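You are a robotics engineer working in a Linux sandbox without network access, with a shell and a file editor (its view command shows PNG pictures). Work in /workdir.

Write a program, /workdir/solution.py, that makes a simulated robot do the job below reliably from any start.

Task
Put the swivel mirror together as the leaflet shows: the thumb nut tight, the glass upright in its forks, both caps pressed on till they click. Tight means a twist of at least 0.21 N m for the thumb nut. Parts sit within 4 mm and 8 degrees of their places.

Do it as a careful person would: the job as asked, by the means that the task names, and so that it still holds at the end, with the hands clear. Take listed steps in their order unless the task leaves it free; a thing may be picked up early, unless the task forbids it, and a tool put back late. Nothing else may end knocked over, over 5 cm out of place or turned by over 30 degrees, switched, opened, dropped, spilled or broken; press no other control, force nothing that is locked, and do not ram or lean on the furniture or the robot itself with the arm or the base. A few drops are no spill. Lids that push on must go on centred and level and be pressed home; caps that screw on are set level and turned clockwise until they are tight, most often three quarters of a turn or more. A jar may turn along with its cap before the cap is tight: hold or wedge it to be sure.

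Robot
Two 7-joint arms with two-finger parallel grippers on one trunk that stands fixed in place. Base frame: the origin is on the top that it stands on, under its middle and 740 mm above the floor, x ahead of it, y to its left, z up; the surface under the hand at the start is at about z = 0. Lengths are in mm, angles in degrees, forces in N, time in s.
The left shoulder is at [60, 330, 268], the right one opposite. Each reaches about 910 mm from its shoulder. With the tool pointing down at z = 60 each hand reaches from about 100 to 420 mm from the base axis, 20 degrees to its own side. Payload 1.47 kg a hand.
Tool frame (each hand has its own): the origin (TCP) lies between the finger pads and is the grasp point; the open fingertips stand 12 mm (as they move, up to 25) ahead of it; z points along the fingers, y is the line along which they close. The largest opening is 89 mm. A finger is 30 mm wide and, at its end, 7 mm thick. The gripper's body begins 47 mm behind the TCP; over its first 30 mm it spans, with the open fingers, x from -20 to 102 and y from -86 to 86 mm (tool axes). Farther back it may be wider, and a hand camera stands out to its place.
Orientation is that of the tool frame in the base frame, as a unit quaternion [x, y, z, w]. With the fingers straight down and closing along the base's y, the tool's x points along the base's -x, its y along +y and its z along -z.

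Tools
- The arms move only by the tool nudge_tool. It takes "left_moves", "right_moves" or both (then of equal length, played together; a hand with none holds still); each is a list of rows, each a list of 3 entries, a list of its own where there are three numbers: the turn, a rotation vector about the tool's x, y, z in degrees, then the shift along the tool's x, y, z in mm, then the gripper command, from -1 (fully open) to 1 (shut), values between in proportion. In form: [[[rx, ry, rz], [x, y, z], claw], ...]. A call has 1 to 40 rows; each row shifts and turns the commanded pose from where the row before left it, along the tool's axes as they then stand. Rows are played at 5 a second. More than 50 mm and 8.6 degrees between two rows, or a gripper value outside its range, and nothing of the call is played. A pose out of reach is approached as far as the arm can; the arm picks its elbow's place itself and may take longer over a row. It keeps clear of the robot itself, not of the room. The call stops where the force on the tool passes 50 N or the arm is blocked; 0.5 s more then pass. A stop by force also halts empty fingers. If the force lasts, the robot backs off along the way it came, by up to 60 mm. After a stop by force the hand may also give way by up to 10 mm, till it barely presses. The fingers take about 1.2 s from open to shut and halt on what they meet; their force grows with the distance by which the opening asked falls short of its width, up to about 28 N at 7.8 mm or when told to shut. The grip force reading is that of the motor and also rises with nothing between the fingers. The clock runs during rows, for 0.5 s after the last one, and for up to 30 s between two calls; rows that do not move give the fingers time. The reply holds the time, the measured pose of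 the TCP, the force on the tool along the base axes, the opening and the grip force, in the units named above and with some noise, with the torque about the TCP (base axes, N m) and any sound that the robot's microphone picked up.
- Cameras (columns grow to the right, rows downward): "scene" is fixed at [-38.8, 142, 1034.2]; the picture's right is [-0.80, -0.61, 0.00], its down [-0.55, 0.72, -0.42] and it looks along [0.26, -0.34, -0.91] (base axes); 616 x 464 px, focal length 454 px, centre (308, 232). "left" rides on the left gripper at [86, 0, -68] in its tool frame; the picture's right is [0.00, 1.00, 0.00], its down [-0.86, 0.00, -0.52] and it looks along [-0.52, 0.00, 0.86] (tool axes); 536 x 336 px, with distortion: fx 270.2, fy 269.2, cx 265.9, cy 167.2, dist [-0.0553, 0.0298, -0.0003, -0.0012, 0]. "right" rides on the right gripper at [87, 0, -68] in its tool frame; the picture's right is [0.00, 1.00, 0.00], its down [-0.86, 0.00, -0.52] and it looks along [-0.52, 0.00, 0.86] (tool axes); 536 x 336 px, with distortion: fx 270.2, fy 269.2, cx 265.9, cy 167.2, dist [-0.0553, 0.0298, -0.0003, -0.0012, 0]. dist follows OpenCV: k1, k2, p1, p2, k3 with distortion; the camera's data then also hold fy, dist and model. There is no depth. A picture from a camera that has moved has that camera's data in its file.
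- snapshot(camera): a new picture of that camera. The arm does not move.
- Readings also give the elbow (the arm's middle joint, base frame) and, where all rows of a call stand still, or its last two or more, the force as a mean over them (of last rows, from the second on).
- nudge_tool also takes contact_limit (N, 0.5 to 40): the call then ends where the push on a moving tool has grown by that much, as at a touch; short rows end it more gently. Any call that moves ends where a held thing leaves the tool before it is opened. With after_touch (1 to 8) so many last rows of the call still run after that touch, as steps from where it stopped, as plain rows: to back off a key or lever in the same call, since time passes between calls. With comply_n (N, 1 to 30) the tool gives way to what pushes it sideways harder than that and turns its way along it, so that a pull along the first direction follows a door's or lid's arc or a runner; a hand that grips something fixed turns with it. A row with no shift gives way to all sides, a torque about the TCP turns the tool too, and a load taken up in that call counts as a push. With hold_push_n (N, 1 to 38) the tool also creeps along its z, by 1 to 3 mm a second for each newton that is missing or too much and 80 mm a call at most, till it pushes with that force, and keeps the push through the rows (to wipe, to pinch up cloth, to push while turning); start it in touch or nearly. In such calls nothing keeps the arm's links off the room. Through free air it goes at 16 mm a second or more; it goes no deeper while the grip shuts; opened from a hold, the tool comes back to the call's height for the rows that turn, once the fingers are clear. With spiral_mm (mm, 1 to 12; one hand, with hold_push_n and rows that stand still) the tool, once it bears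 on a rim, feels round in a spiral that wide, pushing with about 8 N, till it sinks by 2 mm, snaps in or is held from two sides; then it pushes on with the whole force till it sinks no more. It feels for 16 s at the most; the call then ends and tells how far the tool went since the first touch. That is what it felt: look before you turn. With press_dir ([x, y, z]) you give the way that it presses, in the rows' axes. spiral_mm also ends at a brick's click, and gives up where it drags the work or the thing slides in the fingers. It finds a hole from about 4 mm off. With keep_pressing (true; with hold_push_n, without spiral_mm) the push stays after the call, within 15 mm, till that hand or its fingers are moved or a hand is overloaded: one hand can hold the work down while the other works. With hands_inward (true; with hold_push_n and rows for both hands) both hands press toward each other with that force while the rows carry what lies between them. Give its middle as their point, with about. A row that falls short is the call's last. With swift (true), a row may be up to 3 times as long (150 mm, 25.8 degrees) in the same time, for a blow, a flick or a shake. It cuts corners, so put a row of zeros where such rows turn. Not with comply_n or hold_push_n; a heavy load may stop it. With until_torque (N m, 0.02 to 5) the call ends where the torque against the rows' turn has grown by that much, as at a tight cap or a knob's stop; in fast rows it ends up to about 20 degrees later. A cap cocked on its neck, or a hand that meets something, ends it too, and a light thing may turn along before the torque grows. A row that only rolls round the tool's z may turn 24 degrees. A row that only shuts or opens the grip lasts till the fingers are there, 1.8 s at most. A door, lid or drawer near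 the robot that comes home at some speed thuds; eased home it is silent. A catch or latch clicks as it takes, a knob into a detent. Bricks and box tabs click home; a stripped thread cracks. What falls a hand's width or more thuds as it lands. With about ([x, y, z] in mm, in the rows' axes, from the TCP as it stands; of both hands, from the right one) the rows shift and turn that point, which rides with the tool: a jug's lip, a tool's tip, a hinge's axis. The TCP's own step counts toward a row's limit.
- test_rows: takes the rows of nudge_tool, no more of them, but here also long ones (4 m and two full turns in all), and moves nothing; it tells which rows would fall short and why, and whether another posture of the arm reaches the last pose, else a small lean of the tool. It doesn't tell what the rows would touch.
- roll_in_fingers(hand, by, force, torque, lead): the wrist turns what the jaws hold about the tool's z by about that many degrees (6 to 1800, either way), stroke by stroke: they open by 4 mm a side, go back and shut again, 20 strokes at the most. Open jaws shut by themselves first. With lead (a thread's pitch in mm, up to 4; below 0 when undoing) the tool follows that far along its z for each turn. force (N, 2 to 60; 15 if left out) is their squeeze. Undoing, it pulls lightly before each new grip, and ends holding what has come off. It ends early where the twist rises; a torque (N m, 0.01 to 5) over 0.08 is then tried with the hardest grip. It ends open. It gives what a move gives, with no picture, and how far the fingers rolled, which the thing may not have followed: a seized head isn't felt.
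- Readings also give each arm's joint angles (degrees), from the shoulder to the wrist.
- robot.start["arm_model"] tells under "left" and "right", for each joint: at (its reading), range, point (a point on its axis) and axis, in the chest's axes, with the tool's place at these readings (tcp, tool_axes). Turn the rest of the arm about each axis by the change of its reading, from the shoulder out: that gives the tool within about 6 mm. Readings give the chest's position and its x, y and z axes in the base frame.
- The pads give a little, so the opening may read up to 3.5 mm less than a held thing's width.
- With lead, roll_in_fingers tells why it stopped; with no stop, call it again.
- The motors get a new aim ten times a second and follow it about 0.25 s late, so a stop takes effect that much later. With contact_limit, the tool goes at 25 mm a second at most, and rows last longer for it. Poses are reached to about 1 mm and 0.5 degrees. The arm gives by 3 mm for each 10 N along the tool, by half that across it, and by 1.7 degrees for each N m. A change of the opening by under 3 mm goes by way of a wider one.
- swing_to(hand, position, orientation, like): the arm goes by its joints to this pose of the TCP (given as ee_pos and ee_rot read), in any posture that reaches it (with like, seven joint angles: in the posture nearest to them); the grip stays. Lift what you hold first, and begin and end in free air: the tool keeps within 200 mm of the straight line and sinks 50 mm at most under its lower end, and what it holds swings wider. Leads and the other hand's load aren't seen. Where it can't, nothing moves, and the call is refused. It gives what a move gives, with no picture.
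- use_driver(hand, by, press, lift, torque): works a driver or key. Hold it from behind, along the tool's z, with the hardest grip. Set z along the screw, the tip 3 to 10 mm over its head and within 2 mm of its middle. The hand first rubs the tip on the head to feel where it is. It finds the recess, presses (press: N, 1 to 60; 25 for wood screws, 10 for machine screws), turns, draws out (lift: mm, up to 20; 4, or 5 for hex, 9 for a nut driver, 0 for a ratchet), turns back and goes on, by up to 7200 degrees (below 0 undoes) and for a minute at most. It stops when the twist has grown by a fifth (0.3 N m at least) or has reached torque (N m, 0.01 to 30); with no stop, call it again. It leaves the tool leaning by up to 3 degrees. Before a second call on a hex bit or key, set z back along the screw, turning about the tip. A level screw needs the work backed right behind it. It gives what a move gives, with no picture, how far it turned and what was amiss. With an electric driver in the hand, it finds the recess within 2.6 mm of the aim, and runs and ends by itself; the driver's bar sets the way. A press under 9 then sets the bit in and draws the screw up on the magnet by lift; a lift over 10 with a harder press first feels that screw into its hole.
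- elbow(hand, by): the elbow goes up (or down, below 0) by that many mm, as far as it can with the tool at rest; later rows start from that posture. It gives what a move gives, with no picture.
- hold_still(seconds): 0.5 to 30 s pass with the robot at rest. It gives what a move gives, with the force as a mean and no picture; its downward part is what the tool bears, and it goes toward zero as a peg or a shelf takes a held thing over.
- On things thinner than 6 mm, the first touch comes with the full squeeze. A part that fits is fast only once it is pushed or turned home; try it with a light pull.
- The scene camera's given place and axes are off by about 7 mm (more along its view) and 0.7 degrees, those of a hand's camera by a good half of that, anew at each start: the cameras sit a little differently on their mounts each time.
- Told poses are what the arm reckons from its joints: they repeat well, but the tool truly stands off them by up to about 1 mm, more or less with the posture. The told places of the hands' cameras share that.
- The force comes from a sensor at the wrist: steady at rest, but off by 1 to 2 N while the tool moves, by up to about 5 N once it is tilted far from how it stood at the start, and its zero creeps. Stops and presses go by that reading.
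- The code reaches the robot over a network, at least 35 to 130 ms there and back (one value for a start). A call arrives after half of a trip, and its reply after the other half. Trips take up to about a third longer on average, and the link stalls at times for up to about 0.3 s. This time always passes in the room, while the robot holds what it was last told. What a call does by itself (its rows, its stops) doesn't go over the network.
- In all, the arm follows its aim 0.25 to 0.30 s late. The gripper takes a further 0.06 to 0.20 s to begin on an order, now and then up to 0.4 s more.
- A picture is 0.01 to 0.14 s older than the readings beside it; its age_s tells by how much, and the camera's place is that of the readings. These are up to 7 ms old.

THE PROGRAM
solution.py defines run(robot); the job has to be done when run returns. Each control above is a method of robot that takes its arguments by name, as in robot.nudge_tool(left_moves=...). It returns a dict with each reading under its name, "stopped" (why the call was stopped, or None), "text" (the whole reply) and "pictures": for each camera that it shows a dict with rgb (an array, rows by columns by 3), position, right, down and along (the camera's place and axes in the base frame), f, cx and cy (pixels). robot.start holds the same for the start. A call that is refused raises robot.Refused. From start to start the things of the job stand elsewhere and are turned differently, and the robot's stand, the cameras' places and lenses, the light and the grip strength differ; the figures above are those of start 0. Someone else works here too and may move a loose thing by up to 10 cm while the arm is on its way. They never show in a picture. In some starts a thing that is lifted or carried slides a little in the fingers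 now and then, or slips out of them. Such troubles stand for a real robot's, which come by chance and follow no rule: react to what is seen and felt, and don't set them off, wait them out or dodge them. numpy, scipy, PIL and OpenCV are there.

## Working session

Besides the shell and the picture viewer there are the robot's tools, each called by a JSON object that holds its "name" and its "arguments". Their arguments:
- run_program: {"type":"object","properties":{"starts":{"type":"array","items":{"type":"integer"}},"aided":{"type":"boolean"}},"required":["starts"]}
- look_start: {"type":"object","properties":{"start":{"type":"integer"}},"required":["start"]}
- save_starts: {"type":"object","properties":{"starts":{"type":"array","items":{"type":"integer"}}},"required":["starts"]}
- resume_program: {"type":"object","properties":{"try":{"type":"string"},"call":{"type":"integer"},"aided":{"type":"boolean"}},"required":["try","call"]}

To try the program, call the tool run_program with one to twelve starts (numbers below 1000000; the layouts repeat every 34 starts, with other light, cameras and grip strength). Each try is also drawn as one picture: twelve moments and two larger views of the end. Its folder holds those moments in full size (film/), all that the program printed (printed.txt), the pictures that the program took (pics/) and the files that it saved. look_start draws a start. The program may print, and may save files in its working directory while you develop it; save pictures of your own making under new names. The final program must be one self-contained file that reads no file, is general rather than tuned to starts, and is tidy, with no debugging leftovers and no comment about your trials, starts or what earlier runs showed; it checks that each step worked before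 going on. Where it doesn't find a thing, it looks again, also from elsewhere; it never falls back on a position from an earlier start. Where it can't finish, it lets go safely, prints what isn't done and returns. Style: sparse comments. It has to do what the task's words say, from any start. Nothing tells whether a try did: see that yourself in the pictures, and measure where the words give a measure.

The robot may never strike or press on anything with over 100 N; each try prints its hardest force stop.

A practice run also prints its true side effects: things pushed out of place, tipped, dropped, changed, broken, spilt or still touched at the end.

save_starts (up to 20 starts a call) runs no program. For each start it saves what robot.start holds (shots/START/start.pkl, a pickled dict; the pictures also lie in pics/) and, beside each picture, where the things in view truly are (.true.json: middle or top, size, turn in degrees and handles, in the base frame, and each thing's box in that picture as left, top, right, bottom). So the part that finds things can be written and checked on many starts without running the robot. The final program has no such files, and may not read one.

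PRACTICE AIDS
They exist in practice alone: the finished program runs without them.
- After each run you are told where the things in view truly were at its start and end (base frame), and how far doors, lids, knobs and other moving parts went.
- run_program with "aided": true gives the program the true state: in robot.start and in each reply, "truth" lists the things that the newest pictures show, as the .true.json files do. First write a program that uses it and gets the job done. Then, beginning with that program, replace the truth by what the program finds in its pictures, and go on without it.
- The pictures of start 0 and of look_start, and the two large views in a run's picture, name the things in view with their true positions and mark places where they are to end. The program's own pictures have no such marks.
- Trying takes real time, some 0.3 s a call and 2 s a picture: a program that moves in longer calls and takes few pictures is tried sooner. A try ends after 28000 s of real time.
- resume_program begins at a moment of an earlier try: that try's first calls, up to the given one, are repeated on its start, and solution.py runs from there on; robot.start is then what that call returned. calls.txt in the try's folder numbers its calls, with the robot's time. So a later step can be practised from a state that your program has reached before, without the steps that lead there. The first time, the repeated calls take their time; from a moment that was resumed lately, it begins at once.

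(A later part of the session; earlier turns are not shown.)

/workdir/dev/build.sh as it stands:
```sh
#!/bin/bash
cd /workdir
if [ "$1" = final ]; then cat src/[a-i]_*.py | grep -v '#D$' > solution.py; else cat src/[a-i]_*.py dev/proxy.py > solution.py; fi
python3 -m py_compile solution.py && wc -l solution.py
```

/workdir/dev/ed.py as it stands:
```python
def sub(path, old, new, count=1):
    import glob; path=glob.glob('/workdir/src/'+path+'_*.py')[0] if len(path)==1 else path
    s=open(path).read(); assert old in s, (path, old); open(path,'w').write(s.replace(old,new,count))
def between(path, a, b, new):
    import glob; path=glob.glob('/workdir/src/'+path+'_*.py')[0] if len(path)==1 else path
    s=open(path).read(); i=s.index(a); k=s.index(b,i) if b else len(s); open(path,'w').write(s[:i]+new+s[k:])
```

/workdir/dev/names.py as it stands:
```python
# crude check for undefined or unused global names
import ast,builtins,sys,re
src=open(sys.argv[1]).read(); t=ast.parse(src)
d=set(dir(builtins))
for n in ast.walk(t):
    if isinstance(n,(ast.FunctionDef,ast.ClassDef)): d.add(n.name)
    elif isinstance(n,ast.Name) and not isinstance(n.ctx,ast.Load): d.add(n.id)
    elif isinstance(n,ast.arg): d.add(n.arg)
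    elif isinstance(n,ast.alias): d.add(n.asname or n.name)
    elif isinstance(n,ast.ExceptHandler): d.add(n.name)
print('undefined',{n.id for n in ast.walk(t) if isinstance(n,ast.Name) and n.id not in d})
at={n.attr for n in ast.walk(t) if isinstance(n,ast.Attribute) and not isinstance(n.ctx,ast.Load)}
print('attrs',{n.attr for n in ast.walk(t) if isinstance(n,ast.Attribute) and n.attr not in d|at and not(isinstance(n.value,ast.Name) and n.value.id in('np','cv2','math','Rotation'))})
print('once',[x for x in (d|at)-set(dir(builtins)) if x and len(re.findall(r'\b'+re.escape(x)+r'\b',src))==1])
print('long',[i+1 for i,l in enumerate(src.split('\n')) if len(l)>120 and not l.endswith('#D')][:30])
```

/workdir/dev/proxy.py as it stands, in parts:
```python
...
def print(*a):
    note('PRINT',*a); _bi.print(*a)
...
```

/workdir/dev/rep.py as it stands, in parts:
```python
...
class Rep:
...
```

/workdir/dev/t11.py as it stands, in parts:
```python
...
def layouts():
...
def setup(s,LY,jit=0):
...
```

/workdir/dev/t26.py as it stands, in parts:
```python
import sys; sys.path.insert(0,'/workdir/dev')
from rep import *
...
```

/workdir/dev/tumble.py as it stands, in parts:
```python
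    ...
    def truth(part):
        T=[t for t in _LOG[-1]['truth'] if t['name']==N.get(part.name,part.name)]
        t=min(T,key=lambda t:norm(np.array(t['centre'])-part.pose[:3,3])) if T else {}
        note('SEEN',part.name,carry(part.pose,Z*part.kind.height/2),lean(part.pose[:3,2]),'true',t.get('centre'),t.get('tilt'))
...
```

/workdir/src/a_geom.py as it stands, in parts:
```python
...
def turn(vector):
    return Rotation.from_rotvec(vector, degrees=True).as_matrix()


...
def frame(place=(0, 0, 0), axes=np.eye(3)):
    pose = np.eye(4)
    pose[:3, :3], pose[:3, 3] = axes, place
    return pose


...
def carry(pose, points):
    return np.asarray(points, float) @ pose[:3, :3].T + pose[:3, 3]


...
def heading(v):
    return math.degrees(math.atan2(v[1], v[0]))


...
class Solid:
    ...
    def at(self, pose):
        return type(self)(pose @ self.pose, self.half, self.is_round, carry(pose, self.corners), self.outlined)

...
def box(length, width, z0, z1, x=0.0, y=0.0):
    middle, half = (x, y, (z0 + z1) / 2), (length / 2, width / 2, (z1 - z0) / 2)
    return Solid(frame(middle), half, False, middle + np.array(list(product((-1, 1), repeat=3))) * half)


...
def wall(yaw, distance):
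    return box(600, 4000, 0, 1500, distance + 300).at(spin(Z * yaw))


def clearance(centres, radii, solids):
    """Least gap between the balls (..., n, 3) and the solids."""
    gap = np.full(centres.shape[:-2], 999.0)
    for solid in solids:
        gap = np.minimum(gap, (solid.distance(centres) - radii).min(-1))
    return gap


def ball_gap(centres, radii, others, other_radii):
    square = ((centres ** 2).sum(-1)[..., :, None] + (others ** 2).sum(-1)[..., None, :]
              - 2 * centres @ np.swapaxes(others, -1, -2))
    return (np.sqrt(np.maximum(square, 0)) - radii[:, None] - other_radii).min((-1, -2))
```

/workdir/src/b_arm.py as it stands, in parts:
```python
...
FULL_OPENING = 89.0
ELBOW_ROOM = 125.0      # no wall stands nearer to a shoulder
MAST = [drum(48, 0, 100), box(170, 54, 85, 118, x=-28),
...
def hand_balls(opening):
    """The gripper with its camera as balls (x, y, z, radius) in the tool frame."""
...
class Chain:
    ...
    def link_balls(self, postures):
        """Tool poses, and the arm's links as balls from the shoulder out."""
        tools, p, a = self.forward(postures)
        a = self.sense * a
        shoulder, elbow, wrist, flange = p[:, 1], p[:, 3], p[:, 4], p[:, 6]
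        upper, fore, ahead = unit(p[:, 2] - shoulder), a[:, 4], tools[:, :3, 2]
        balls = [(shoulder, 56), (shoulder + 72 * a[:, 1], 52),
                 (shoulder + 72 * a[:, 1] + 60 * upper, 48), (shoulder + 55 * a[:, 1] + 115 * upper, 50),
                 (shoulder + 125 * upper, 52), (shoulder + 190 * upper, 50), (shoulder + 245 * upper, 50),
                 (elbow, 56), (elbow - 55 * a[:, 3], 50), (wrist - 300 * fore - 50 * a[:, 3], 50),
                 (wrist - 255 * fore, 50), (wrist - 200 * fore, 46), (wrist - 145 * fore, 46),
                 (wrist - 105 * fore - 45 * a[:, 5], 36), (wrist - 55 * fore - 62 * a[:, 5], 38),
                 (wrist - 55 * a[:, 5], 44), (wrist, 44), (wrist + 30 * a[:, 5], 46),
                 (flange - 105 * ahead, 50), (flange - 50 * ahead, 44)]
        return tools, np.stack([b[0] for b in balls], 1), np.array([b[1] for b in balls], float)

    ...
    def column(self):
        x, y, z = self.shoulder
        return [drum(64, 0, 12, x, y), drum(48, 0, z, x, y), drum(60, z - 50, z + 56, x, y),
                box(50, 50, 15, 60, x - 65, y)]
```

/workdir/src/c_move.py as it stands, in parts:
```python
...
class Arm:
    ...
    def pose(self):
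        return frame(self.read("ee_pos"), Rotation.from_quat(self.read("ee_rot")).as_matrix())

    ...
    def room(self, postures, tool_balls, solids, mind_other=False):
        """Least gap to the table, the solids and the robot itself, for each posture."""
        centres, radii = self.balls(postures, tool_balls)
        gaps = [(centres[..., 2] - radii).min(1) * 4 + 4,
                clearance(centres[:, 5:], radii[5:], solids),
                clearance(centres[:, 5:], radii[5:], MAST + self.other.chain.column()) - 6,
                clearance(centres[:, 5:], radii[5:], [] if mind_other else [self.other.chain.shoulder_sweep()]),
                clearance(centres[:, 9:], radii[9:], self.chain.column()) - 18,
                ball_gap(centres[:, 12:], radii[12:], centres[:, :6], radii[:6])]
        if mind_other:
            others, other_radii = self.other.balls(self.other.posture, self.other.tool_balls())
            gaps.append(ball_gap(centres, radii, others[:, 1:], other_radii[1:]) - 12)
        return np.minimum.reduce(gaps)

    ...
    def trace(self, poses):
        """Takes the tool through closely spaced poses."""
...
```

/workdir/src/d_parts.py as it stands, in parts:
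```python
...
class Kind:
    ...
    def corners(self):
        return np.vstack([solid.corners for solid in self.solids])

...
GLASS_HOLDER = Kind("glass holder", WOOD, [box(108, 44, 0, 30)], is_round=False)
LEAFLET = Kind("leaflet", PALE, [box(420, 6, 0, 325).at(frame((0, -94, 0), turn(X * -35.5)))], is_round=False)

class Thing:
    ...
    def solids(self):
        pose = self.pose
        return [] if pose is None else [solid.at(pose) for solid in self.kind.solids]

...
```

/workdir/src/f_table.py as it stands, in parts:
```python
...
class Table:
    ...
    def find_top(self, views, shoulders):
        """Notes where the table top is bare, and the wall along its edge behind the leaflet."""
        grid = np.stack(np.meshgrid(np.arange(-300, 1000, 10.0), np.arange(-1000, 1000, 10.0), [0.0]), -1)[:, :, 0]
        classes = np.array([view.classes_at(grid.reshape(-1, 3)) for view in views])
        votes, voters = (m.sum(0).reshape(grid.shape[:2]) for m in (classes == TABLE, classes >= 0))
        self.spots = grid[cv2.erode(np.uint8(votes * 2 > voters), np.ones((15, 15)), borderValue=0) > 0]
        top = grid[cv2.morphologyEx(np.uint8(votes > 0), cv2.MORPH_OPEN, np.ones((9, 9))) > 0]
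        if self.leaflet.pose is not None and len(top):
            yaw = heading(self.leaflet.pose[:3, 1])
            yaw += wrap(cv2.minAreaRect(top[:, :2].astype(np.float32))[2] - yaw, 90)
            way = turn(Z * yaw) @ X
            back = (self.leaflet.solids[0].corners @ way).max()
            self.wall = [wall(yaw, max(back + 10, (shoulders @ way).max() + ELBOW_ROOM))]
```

View /workdir/view/m.png

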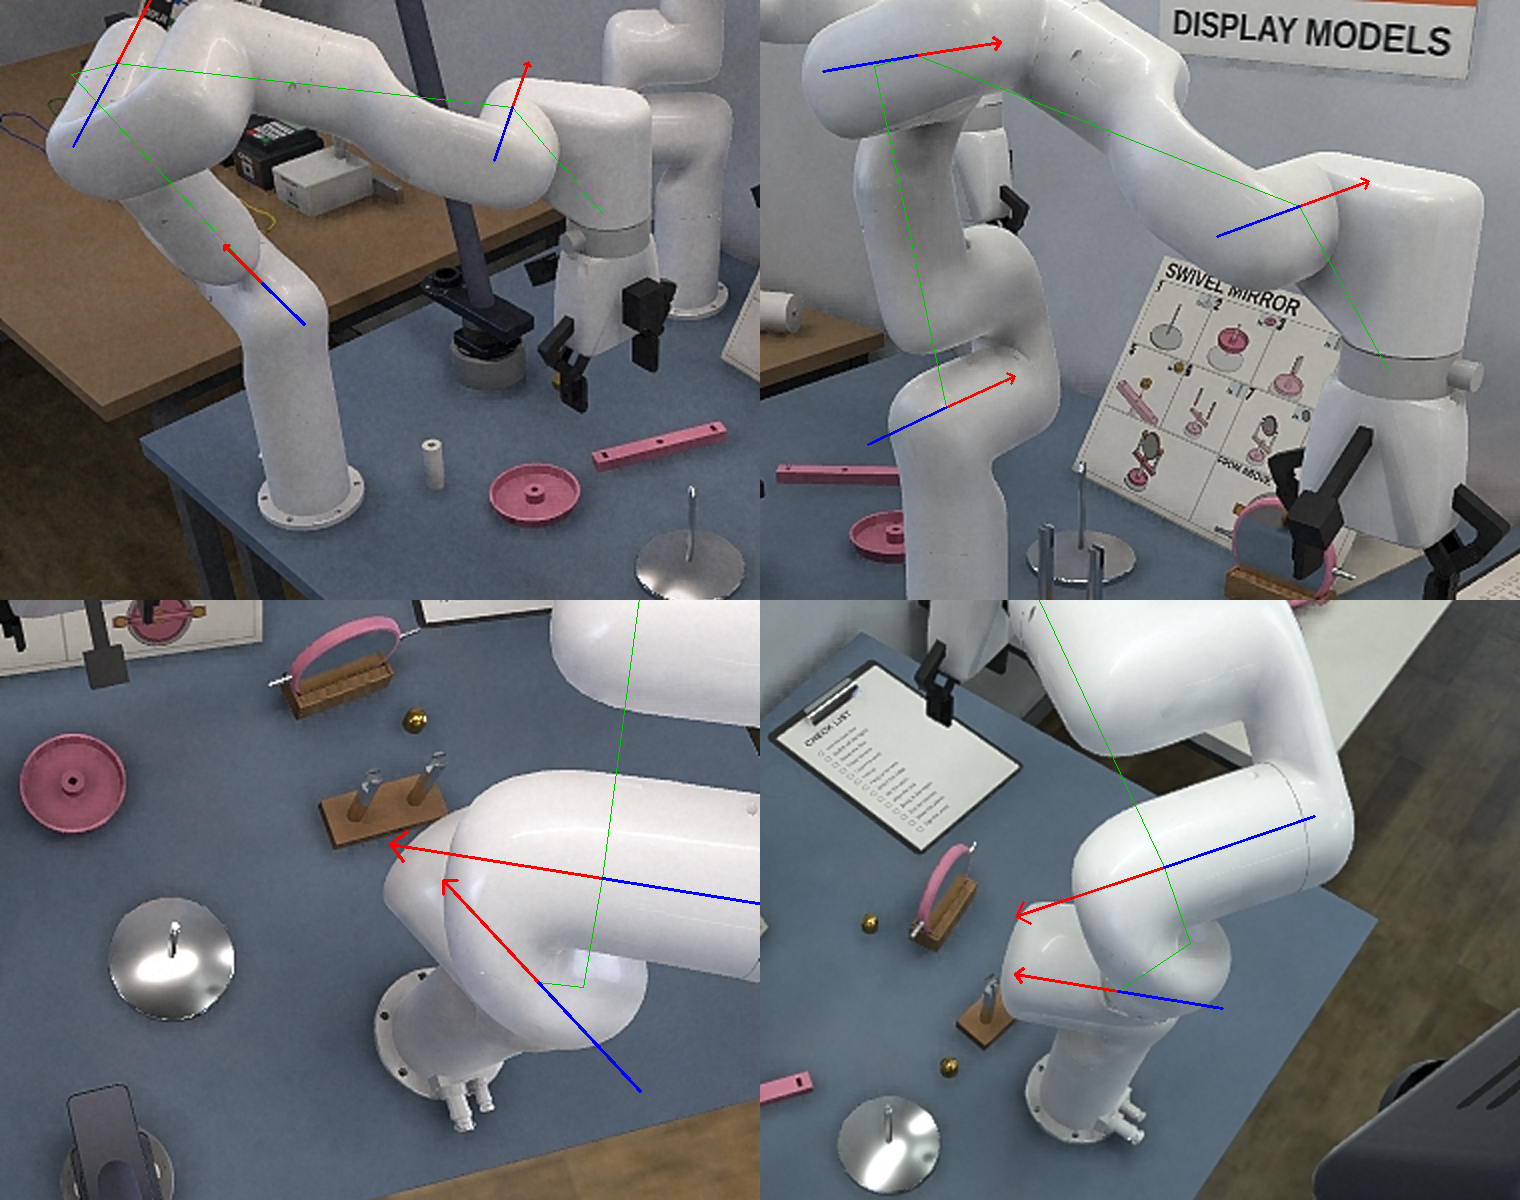

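```bash
cd /workdir && cat > /tmp/e.py <<'E'
import sys; sys.path.insert(0,'/workdir/dev')
from ed import *
between('b','        balls = [(shoulder, 56)','        return tools, np.stack([b[0]','''        crook = wrist - 265 * fore
        balls = [(shoulder, 56), (shoulder + 72 * a[:, 1], 52),
                 (shoulder + 72 * a[:, 1] + 60 * upper, 48), (shoulder + 55 * a[:, 1] + 115 * upper, 50),
                 (shoulder + 125 * upper, 52), (shoulder + 190 * upper, 50), (shoulder + 245 * upper, 50),
                 (elbow, 56), (elbow - 72 * a[:, 3], 50), ((elbow + crook) / 2 - 80 * a[:, 3], 40),
                 (crook - 55 * a[:, 3], 48), (crook, 50), (wrist - 205 * fore, 46), (wrist - 150 * fore, 46),
                 (wrist - 105 * fore - 45 * a[:, 5], 36), (wrist - 55 * fore - 62 * a[:, 5], 38),
                 (wrist - 55 * a[:, 5], 44), (wrist - 15 * a[:, 5], 44), (wrist + 25 * a[:, 5], 46),
                 (flange - 105 * ahead, 50), (flange - 50 * ahead, 44)]
''')
sub('c','clearance(centres[:, 9:], radii[9:], self.chain.column()) - 18','clearance(centres[:, 10:], radii[10:], self.chain.column()) - 18')
sub('c','ball_gap(centres[:, 12:], radii[12:],','ball_gap(centres[:, 13:], radii[13:],')
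sub('d','''[box(420, 6, 0, 325).at(frame((0, -94, 0), turn(X * -35.5)))], is_round=False)''','''[box(422, 6, 0, 303).at(frame((0, -95, 2), turn(X * -30))), box(400, 193, 0, 4)],
               is_round=False)''')
sub('f','back = (self.leaflet.solids[0].corners @ way).max()','back = (carry(self.leaflet.pose, LEAFLET.corners) @ way).max()')
E
python3 /tmp/e.py; sed -n '/def link_balls/,/def shoulder_sweep/p' src/b_arm.py; cat dev/t10.py dev/t11.py
```

```text
    def link_balls(self, postures):
        """Tool poses, and the arm's links as balls from the shoulder out."""
        tools, p, a = self.forward(postures)
        a = self.sense * a
        shoulder, elbow, wrist, flange = p[:, 1], p[:, 3], p[:, 4], p[:, 6]
        upper, fore, ahead = unit(p[:, 2] - shoulder), a[:, 4], tools[:, :3, 2]
        crook = wrist - 265 * fore
        balls = [(shoulder, 56), (shoulder + 72 * a[:, 1], 52),
                 (shoulder + 72 * a[:, 1] + 60 * upper, 48), (shoulder + 55 * a[:, 1] + 115 * upper, 50),
                 (shoulder + 125 * upper, 52), (shoulder + 190 * upper, 50), (shoulder + 245 * upper, 50),
                 (elbow, 56), (elbow - 72 * a[:, 3], 50), ((elbow + crook) / 2 - 80 * a[:, 3], 40),
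                 (crook - 55 * a[:, 3], 48), (crook, 50), (wrist - 205 * fore, 46), (wrist - 150 * fore, 46),
                 (wrist - 105 * fore - 45 * a[:, 5], 36), (wrist - 55 * fore - 62 * a[:, 5], 38),
                 (wrist - 55 * a[:, 5], 44), (wrist - 15 * a[:, 5], 44), (wrist + 25 * a[:, 5], 46),
                 (flange - 105 * ahead, 50), (flange - 50 * ahead, 44)]
        return tools, np.stack([b[0] for b in balls], 1), np.array([b[1] for b in balls], float)

    def shoulder_sweep(self):
from rep import *
import rep
rep.note=lambda *a: print('   ',*[f'{x:.2f}' if isinstance(x,float) else x for x in a]) if a[0]=="found" and (a[2]<0.7 or a[2]-a[4]<0.15 and a[1]!="cap") else None
for run in sys.argv[1:]:
  for d in sorted(glob.glob('runs/'+run)):
    r=Rep(d[5:]); V=[]; t0=time.time()
    for e in [e for e in r.L[1:] if 'survey' in e['tag']][-8:] or [e for e in r.L[1:] if e['cam']!='scene'][:8]:
        a=r.arms[e['cam']]; r.rig.state=e['read']; c=r.eyes.cameras[a]
        V.append(r.eyes.view(a,frame(a.pose[:3,3],(told_pose(e['pic'])@inv(c.told))[:3,:3]),e['pic']['rgb'])); V[-1].e=e
    if len(V)<8: continue
    print(d); r.eyes.calibrate(V); o=[]
    for t in r.tb.things:
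        T=[x for v in V for x in v.e['truth'] or [] if NAMES.get(x['name'],x['name'])==t.name]
        if t.on is None: o.append(t.name[:4]+(' LOST' if t.lost else ' %.1f'%min([norm(t.pose[:2,3]-x['centre'][:2]) for x in T] or [-1])))
    print('   ',*o,'t%.0f'%(time.time()-t0),flush=True)
# kinematic dry run of all travels
from rep import *
import rep, re
rep.QUIET[0]=len(sys.argv)<3
def layouts():
    out={}
    for l in open('dev/starts.txt'):
        if l.startswith('=='): cur=out.setdefault(int(l.split()[1]),[]); continue
        m=re.match(r'\s+([a-z ]+) (\[.*?\]) (\[.*?\]) (-?\d+)',l)
        if m: c=eval(m[2]); cur.append((NAMES.get(m[1],m[1]),frame((c[0],c[1],0),turn(Z*int(m[4])))))
    for cur in out.values():
        P=[p for n,p in cur if n=='post']
        if len(P)==2: cur.append(('post holder',frame((P[0]+P[1])[:3,3]/2,P[0][:3,:3])))
        cur+=[('glass holder',p) for n,p in cur if n=='glass']
    return out
class Fake(R):
    def __init__(s,st): s.start=st; s.s=dict(st); s.n=0; s.path=0; s.maxq1=0
    def set(s,arm,q):
        T=arm.chain.forward(q)[0][0]; s.s=dict(s.s); s.s.update({arm.name+'_joint angles':q,arm.name+'_ee_pos':T[:3,3],arm.name+'_ee_rot':Rotation.from_matrix(T[:3,:3]).as_quat()}); return s.s
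    def swing_to(s,hand,like,**k): s.n+=1; s.maxq1=max(s.maxq1,abs(like[0])); return s.set(s.arms[hand],np.array(like))
def setup(s,LY,jit=0):
    f=Fake(pickle.load(open(f'shots/{s%34}/start.pkl','rb'))); j=Job(f); tb=j.table; f.arms={a.name:a for a in j.rig.arms}
    for n,p in LY[s%34]:
        t=next((t for t in tb.things if t.name==n and t.on is None and t.pose is None),None)
        if t: t.pose=p; t.lost=False
    rg=np.random.default_rng(s)
    if s>=34:
        for t in rg.choice([tb.foot,tb.foot,tb.dish,tb.sleeve,tb.bar,tb.nut,*tb.caps],2,replace=False):
            for k in range(50):
                if t.pose is None: break
                p=frame(turn(Z*rg.uniform(0,360))@X*rg.uniform(50,100))@t.pose
                if clearance(np.vstack([carry(p,x.corners*k) for x in t.kind.solids for k in (1,.7,.4,0)]),0,tb.solids(t)+j.rig.body)>15: t.pose=p; break
    yw=round(heading(tb.leaflet.pose[:3,1])/45)*45; ax=turn(Z*yw)@X; tb.wall=[wall(yw,max((tb.leaflet.solids[0].corners@ax).max()+10,max(a.chain.shoulder@ax for a in j.rig.arms)+125))]
    tb.spots=np.array(list(product(range(50,600,20),range(-450,450,20),[0.])))
    for a in j.rig.arms if not jit else []:
        sd=np.sign(a.chain.shoulder[1]); g=frame((400,sd*245,370),aim(sd*115))[None]; j.rig.state=f.set(a,a.chain.solve(g,a.chain.elbow_up(g))[0][0])
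    return f,j
if __name__=='__main__':
  LY=layouts()
  for s in eval(sys.argv[1]):
    f,j=setup(s,LY); tb=j.table; pl=j.planner; o=[]; t0=time.time()
    for part in tb.parts:
        if part is tb.bar and part.pose is not None: pl.choose_bar_yaw()
        seat=pl.seats(part)[0]
        for a in j.rig.arms: a.shunned.clear()
        for k in range(5 if part.pose is not None else 0):
            p=pl.plan(part)
            if not p.pick: o.append(part.name[:4]+':NONE'+str(part.pose[:2,3])); break
            seat=p.seat; a=p.pick.arm; sv=part.on,part.local
            o.append(part.name[:4]+':%s%.0f/%.0f'%(a.name[0],np.degrees(np.arcsin(p.pick.grip[2,0])),p.cost))
            try:
                w='pick'; f.s[a.name+'_opening']=part.kind.width+20; a.travel(p.pick.posture,tb.solids(),60)
                f.s[a.name+'_opening']=part.kind.width; a.load,a.load_pose=part,inv(p.pick.grip); part.on=part.local=None
                w='place'; a.travel(pl.delivery(a,seat).posture,tb.solids(),seat.lift(part.kind)); a.load=None
            except Trouble as e:
                if len(sys.argv)>2: g=a.shunned[-1]; E=np.array([a.posture,g]); print(part.name,w,a.name,'from',a.posture.round(),a.pose[:3,3].round(),'to',g.round(),a.chain.forward(g)[0][0,:3,3].round(),'other',a.other.posture.round(),'room',a.room(E,a.tool_balls(),tb.solids()),a.room(E,a.tool_balls(),tb.solids(),True),'\n',a.route(g,tb.solids(),False)); sys.exit()
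                o.append('FAIL-'+w); a.load=None; part.on,part.local=sv; continue
            if seat.base is not None: break
            o.append('relay'+str(seat.pose[:2,3])); part.on,part.local=None,seat.local
        seat=seat if seat.base else pl.seats(part)[0]
        part.on,part.local=seat.base,seat.local
    print(s,*[x for x in o if not re.search(r'[lr](-?0|42)/[2-7]$',x)],'n',f.n,'q1 %.0f'%f.maxq1,'t%.0f'%(time.time()-t0),flush=True)
```

```bash
cd /workdir && sed -i 's/(tb.leaflet.solids\[0\].corners@ax)/(tb.leaflet.solids[1].corners@ax)/' dev/t11.py && export OMP_NUM_THREADS=1 && (python3 dev/t10.py "018_*" > /tmp/t10.txt 2>&1; python3 dev/t11.py "range(0,15)" > /tmp/t11a.txt 2>&1) & (cd /workdir; export OMP_NUM_THREADS=1; python3 dev/t11.py "range(15,34)" > /tmp/t11b.txt 2>&1); wait; cat /tmp/t10.txt /tmp/t11a.txt /tmp/t11b.txt
```

```text
runs/018_start102
    found post holder 0.82 next 0.73 [ 203.29 -371.74    0.  ] 81.00
    found post holder 0.88 next 0.77 [ 203.47 -373.23    0.  ] 82.72
    foot 0.9 post 0.2 glas 0.5 leaf 0.4 dish 0.0 slee 0.2 cros 0.4 thum 0.7 cap 1.3 cap 0.2 t7
runs/018_start103
    found leaflet 0.83 next 0.71 [425.14 318.27  -0.  ] -5.00
    foot 0.6 post -1.0 glas 1.1 leaf 1.7 dish 0.6 slee 0.4 cros 0.6 thum 0.8 cap 1.4 cap 0.5 t7
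runs/018_start104
    found post holder 0.76 next 0.69 [245.76  25.75   0.  ] 65.95
    found post holder 0.89 next 0.78 [246.22  26.07   0.  ] 65.73
    foot 1.1 post 0.7 glas 0.2 leaf 0.4 dish 1.5 slee 0.9 cros 0.2 thum 0.7 cap 1.6 cap 0.6 t7
runs/018_start105
    found post holder 0.83 next 0.73 [ 199.01 -355.77    0.  ] 96.47
    foot 0.8 post 0.5 glas 0.2 leaf 2.3 dish 0.4 slee 0.5 cros 0.8 thum 0.4 cap 1.4 cap 0.5 t7
runs/018_start108
    found post holder 0.84 next 0.75 [  25.84 -928.77    0.  ] 178.76
    found post holder 0.93 next 0.81 [ 155.71 -312.52    0.  ] 96.62
    foot 0.6 post 0.2 glas 1.2 leaf 1.5 dish 0.4 slee 0.4 cros 0.3 thum 0.4 cap 0.6 cap 0.9 t6
runs/018_start109
    found post holder 0.80 next 0.70 [666.8  -97.13   0.  ] -164.59
    foot 0.5 post 1.1 glas -1.0 leaf 1.0 dish 1.2 slee 0.2 cros 0.6 thum 0.6 cap 1.6 cap 0.6 t7
runs/018_start110
    found post holder 0.86 next 0.74 [ 288.5  -344.59    0.  ] 90.99
    found post holder 0.90 next 0.78 [ 289.22 -345.18    0.  ] 91.20
    foot 0.7 post 0.1 glas 0.5 leaf 1.4 dish 0.4 slee 0.5 cros 0.2 thum 0.1 cap 1.7 cap 0.6 t7
runs/018_start111
    found post holder 0.80 next 0.71 [297.98  39.95   0.  ] 84.67
    found post holder 0.85 next 0.75 [295.67  39.27   0.  ] 84.24
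    found foot 0.68 next 0 [254. 254.   0.] 0.00
    foot 1.5 post 0.9 glas 0.6 leaf 1.3 dish 0.9 slee 1.3 cros 0.9 thum 1.3 cap 1.0 cap 1.1 t6
0 thum:l30/16 relay[370.  10.] post:r30/6 post:r-15/5 cap:r-15/8 n 49 q1 90 t44
1 slee:r30/7 thum:r42/17 relay[290.  70.] post:l15/4 cap:r55/18 relay[450.  70.] n 51 q1 97 t41
2 cap:r15/7 n 42 q1 95 t21
3 cros:l15/7 post:r30/6 post:r-15/5 n 42 q1 71 t35
4 post:r42/8 post:r30/6 cap:r-32/19 relay[410. -10.] n 41 q1 94 t65
5 cros:l-15/7 n 42 q1 70 t20
6 n 33 q1 76 t11
7 FAIL-place FAIL-place FAIL-place FAIL-place FAIL-place FAIL-place glas:r30/5 FAIL-place n 51 q1 141 t25
8 cros:l-15/7 n 37 q1 80 t15
9 slee:l15/5 thum:l-15/15 relay[330. 430.] n 35 q1 54 t16
10 glas:l15/5 cap:r15/6 n 50 q1 138 t19
11 cros:l-15/7 thum:r0/12 n 42 q1 88 t17
12 thum:r30/16 relay[310.  90.] n 37 q1 102 t35
13 FAIL-place FAIL-place FAIL-place FAIL-place FAIL-place FAIL-place FAIL-place glas:l30/6 FAIL-place cap:l15/9 n 44 q1 63 t19
14 slee:l-15/6 cap:r42/18 relay[370. 130.] n 42 q1 149 t50
15 slee:l-15/6 post:r15/4 post:r-15/5 n 35 q1 87 t30
16 post:r15/4 post:r30/5 n 35 q1 78 t22
17 slee:r15/5 cros:r15/6 n 39 q1 66 t25
18 post:r15/4 post:r15/4 n 40 q1 70 t17
19 thum:l55/40 relay[ 330. -130.] n 47 q1 168 t26
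20 thum:l55/24 relay[490. 430.] n 54 q1 109 t40
21 slee:l-15/6 n 36 q1 72 t18
22 slee:r15/5 cros:r15/7 n 37 q1 75 t24
23 post:r15/4 post:r30/6 n 34 q1 75 t27
24 n 39 q1 75 t18
25 glas:l15/3 cap:r55/19 relay[ 590. -310.] n 49 q1 77 t19
26 post:r15/4 post:r15/4 cap:r15/5 n 37 q1 71 t4
27 cap:l-15/6 n 37 q1 82 t15
28 cap:r15/6 n 37 q1 68 t14
29 post:r15/4 cap:r30/16 relay[ 470. -450.] n 39 q1 85 t28
30 glas:l15/3 cap:r30/16 relay[ 530. -210.] n 46 q1 59 t22
31 post:r30/6 post:r15/4 cap:r15/6 n 36 q1 68 t25
32 post:r30/5 post:r-15/5 n 41 q1 74 t27
33 post:r30/6 post:r15/5 n 40 q1 82 t26
```

```bash
cd /workdir && export OMP_NUM_THREADS=1; python3 dev/t11.py "[7]" v 2>&1 | tail -14 & python3 dev/t11.py "[13]" v > /tmp/o.txt 2>&1; wait; tail -14 /tmp/o.txt
```

```text
  make way left 1 [ 15.   1.  -0.  75.   0. 104.   0.] 52.09 True 52.09
bar yaws [30.3  28.12 27.72 27.56 28.12 28.32 28.73 28.75 32.43]
  make way left 0 [ 15.   1.  -0.  75.   0. 104.   0.] -4.73 True -4.73
  make way left 0 [ 15.   1.  -0.  75.   0. 104.   0.] -4.73 True -4.73
post place right from [21. 32. -0. 85. -0. 63. 21.] [ 633. -106.  153.] to [44. 24.  0. 80. -0. 76. -1.] [487.  85. 256.] other [ 15.   1.  -0.  75.   0. 104.   0.] room [42.87 54.  ] [ 42.87 -16.73] 
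 [[21.32 31.97 -0.   85.47 -0.   62.56 21.31]
 [21.32 29.82 -0.   80.52 -0.01 69.66 21.31]
 [44.19 24.34  0.   80.14 -0.01 75.52 -0.83]]
bar yaws [32.62 32.43 32.36 32.74 33.09 32.35 32.23 33.43 32.59]
  make way left 0 [ 14. -24.  -0. 117.  -0.  87. 129.] 25.57 True 25.57
  make way left 0 [ 14. -24.  -0. 117.  -0.  87. 129.] 22.46 True 24.97
  make way right 46 [-15. -18.   0.  95.  -0. 103.  -0.] 257.87 True 326.49
  make way left 1 [ 15.   1.  -0.  75.  -0. 104.   0.] -14.38 True -14.38
  make way left 0 [ 15.   1.  -0.  75.  -0. 104.   0.] -14.38 True -14.38
post place right from [ 12.  23.   0. 100.  -0.  58.  37.] [ 615. -210.  153.] to [ 46.  35.  -0.  64.  -0.  81. -44.] [506. 125. 256.] other [ 15.   1.  -0.  75.  -0. 104.   0.] room [41.32 53.99] [ 41.32 -26.38] 
 [[ 12.25  22.67   0.    99.78  -0.01  57.55  37.23]
 [ 12.25  18.35   0.    89.26  -0.01  72.38  37.23]
 [ 45.61  34.95  -0.    63.77  -0.    81.28 -44.41]]
```

```bash
cd /workdir && cat > /tmp/a.py <<'E'
import sys; sys.path.insert(0,'/workdir/dev')
sys.argv=sys.argv[:1]
from t11 import *
for run in ('015_start103','015_start109'):
    r=Rep(run); a=r.arms['left']
    for l in open(f'runs/{run}/trace.txt'):
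        m=re.match(r'#(\d+) \S+ swing l .* q (\[[^]]*\]).*leant',l)
        if m:
            c,rad=a.balls(np.array(eval(m[2]),float),hand_balls(89)); k=(c[0,:,1]+rad).argmax(); print(run,m[2],k,c[0,k],c[0,k,1]+rad[k])
    print([t for i in range(1,9) for t in r.truth(i,'leaflet')][:1])
LY=layouts()
for s in range(34):
    f,j=setup(s,LY); w=j.table.wall[0]; ax=w.pose[:3,0]
    print(s,round(heading(ax)),round((j.table.leaflet.solids[1].corners@ax).max()),round(j.table.leaflet.pose[:3,3]@ax),round(max(a.chain.shoulder@ax for a in j.rig.arms)),end=' | ')
E
OMP_NUM_THREADS=1 python3 /tmp/a.py
```

```text
015_start103 [28, -30, -3, 122, -1, 88, -136] 8 [  2.87 444.97 546.14] 494.968350762264
015_start103 [23, -30, 0, 122, 0, 88, -138] 8 [ -4.91 435.82 548.06] 485.81596640356344
[{'name': 'leaflet', 'centre': [425.0, 320.0, 133.0], 'size': [420.0, 193.0, 265.0], 'yaw': -5.0, 'tilt': 0, 'foot_top_z': [0.0, 265.0]}]
015_start109 [31, -26, -2, 120, 0, 85, -142] 8 [ 26.46 436.31 553.31] 486.30674086289844
[{'name': 'leaflet', 'centre': [587.0, 311.0, 133.0], 'size': [420.0, 193.0, 265.0], 'yaw': 1.0, 'tilt': 0, 'foot_top_z': [0.0, 265.0]}]
0 0 714 604 60 | 1 90 434 320 330 | 2 0 765 655 60 | 3 0 784 674 60 | 4 0 683 553 60 | 5 0 736 616 60 | 6 0 768 665 60 | 7 90 411 311 330 | 8 0 735 621 60 | 9 0 754 657 60 | 10 90 459 326 330 | 11 45 570 470 276 | 12 45 587 484 276 | 13 90 428 301 330 | 14 0 686 579 60 | 15 0 768 629 60 | 16 0 753 636 60 | 17 0 700 603 60 | 18 0 731 631 60 | 19 0 732 609 60 | 20 0 755 652 60 | 21 0 805 646 60 | 22 0 761 616 60 | 23 0 783 669 60 | 24 0 737 637 60 | 25 90 412 305 330 | 26 0 754 621 60 | 27 -90 442 342 330 | 28 0 810 683 60 | 29 0 740 617 60 | 30 90 441 293 330 | 31 0 772 672 60 | 32 0 783 663 60 | 33 0 765 665 60 | 
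```

```bash
cd /workdir && sed -i 's/ELBOW_ROOM = 125.0 /ELBOW_ROOM = 148.0 /' src/b_arm.py && sed -i 's/j.rig.arms)+125)/j.rig.arms)+ELBOW_ROOM)/' dev/t11.py && export OMP_NUM_THREADS=1; python3 dev/t11.py "[7,1,10,25,11]" & python3 dev/t11.py "[13,27,30,12]" > /tmp/o.txt 2>&1; wait; cat /tmp/o.txt; ls dev/*.py; head -30 dev/t12.py
```

```text
7 glas:r30/5 n 43 q1 141 t22
1 slee:r30/7 thum:r42/17 relay[290.  70.] post:l15/4 cap:r55/18 relay[450.  70.] n 51 q1 97 t40
10 glas:l15/5 cap:r15/6 n 51 q1 147 t21
25 glas:l15/3 cap:r55/19 relay[ 590. -310.] n 51 q1 77 t20
11 cros:l-15/7 thum:r0/12 n 42 q1 88 t18
13 glas:l30/5 cap:l15/9 n 39 q1 51 t16
27 cap:l-15/6 n 37 q1 82 t17
30 glas:l15/3 cap:r30/16 relay[ 530. -210.] n 46 q1 59 t23
12 thum:r30/16 relay[310.  90.] n 37 q1 102 t36
dev/aid1.py
dev/aid2.py
dev/aid3.py
dev/aid4.py
dev/ba.py
dev/base0.py
dev/col.py
dev/drop.py
dev/ed.py
dev/fing.py
dev/lay.py
dev/lib.py
dev/logm.py
dev/mont.py
dev/names.py
dev/off.py
dev/ov.py
dev/proxy.py
dev/rep.py
dev/show.py
dev/solution_016.py
dev/starts.py
dev/t1.py
dev/t10.py
dev/t11.py
dev/t12.py
dev/t13.py
dev/t14.py
dev/t15.py
dev/t16.py
dev/t17.py
dev/t18.py
dev/t19.py
dev/t2.py
dev/t20.py
dev/t21.py
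dev/t22.py
dev/t23.py
dev/t24.py
dev/t25.py
dev/t26.py
dev/t3.py
dev/t4.py
dev/t5.py
dev/t6.py
dev/t7.py
dev/t8.py
dev/t9.py
dev/tru.py
dev/tumble.py
from t11 import *
f,j=setup(1,layouts()); l,r=j.rig.arms
j.rig.state=f.set(l,np.array([55.52,9.77,-9.08,133.39,-0.98,-5.02,3.16])); j.rig.state=f.set(r,np.array([0,-25,0,121,0,84,0.])); f.s['left_opening']=42
route=np.array([[55.52,9.77,-9.08,133.39,-0.98,-5.02,3.16],[81.02,14.7,0.,100.76,-0.,64.54,5.03],[81.02,21.36,0.,108.67,-0.,49.97,5.03]])
c,ra=l.balls(sweep(route,6),l.tool_balls()); S=r.stations[8::9]; o,orr=r.balls(S,r.tool_balls())
for s,oo,rm in zip(S,o,r.room(S,r.tool_balls(),j.table.solids())):
    d=norm(oo[1:,None,None]-c[None])-orr[1:,None,None]-ra; print(s.round(),rm.round(),d.min().round(),np.unravel_index(d.argmin(),d.shape))
```

```bash
cd /workdir && dev/build.sh && python3 dev/names.py solution.py
```

```text
2085 solution.py
undefined set()
attrs {'T', 'reduce', 'eigh', 'dump', 'startswith', 'write', 'add', 'items', 'as_rotvec', 'tolist', 'as_matrix', 'search', 'join', 'split', 'append', 'insert', 'as_quat', 'get', 'setter', 'pop', 'astype', 'argmin', 'time', 'reshape', 'snapshot', 'extract_stack', 'flush', 'transpose', 'mean', 'argmax', 'format_exc', 'fromkeys'}
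once ['_sys', '__getattr__']
long [2050, 2058, 2064, 2068, 2069, 2070, 2071, 2074, 2082, 2085]
```

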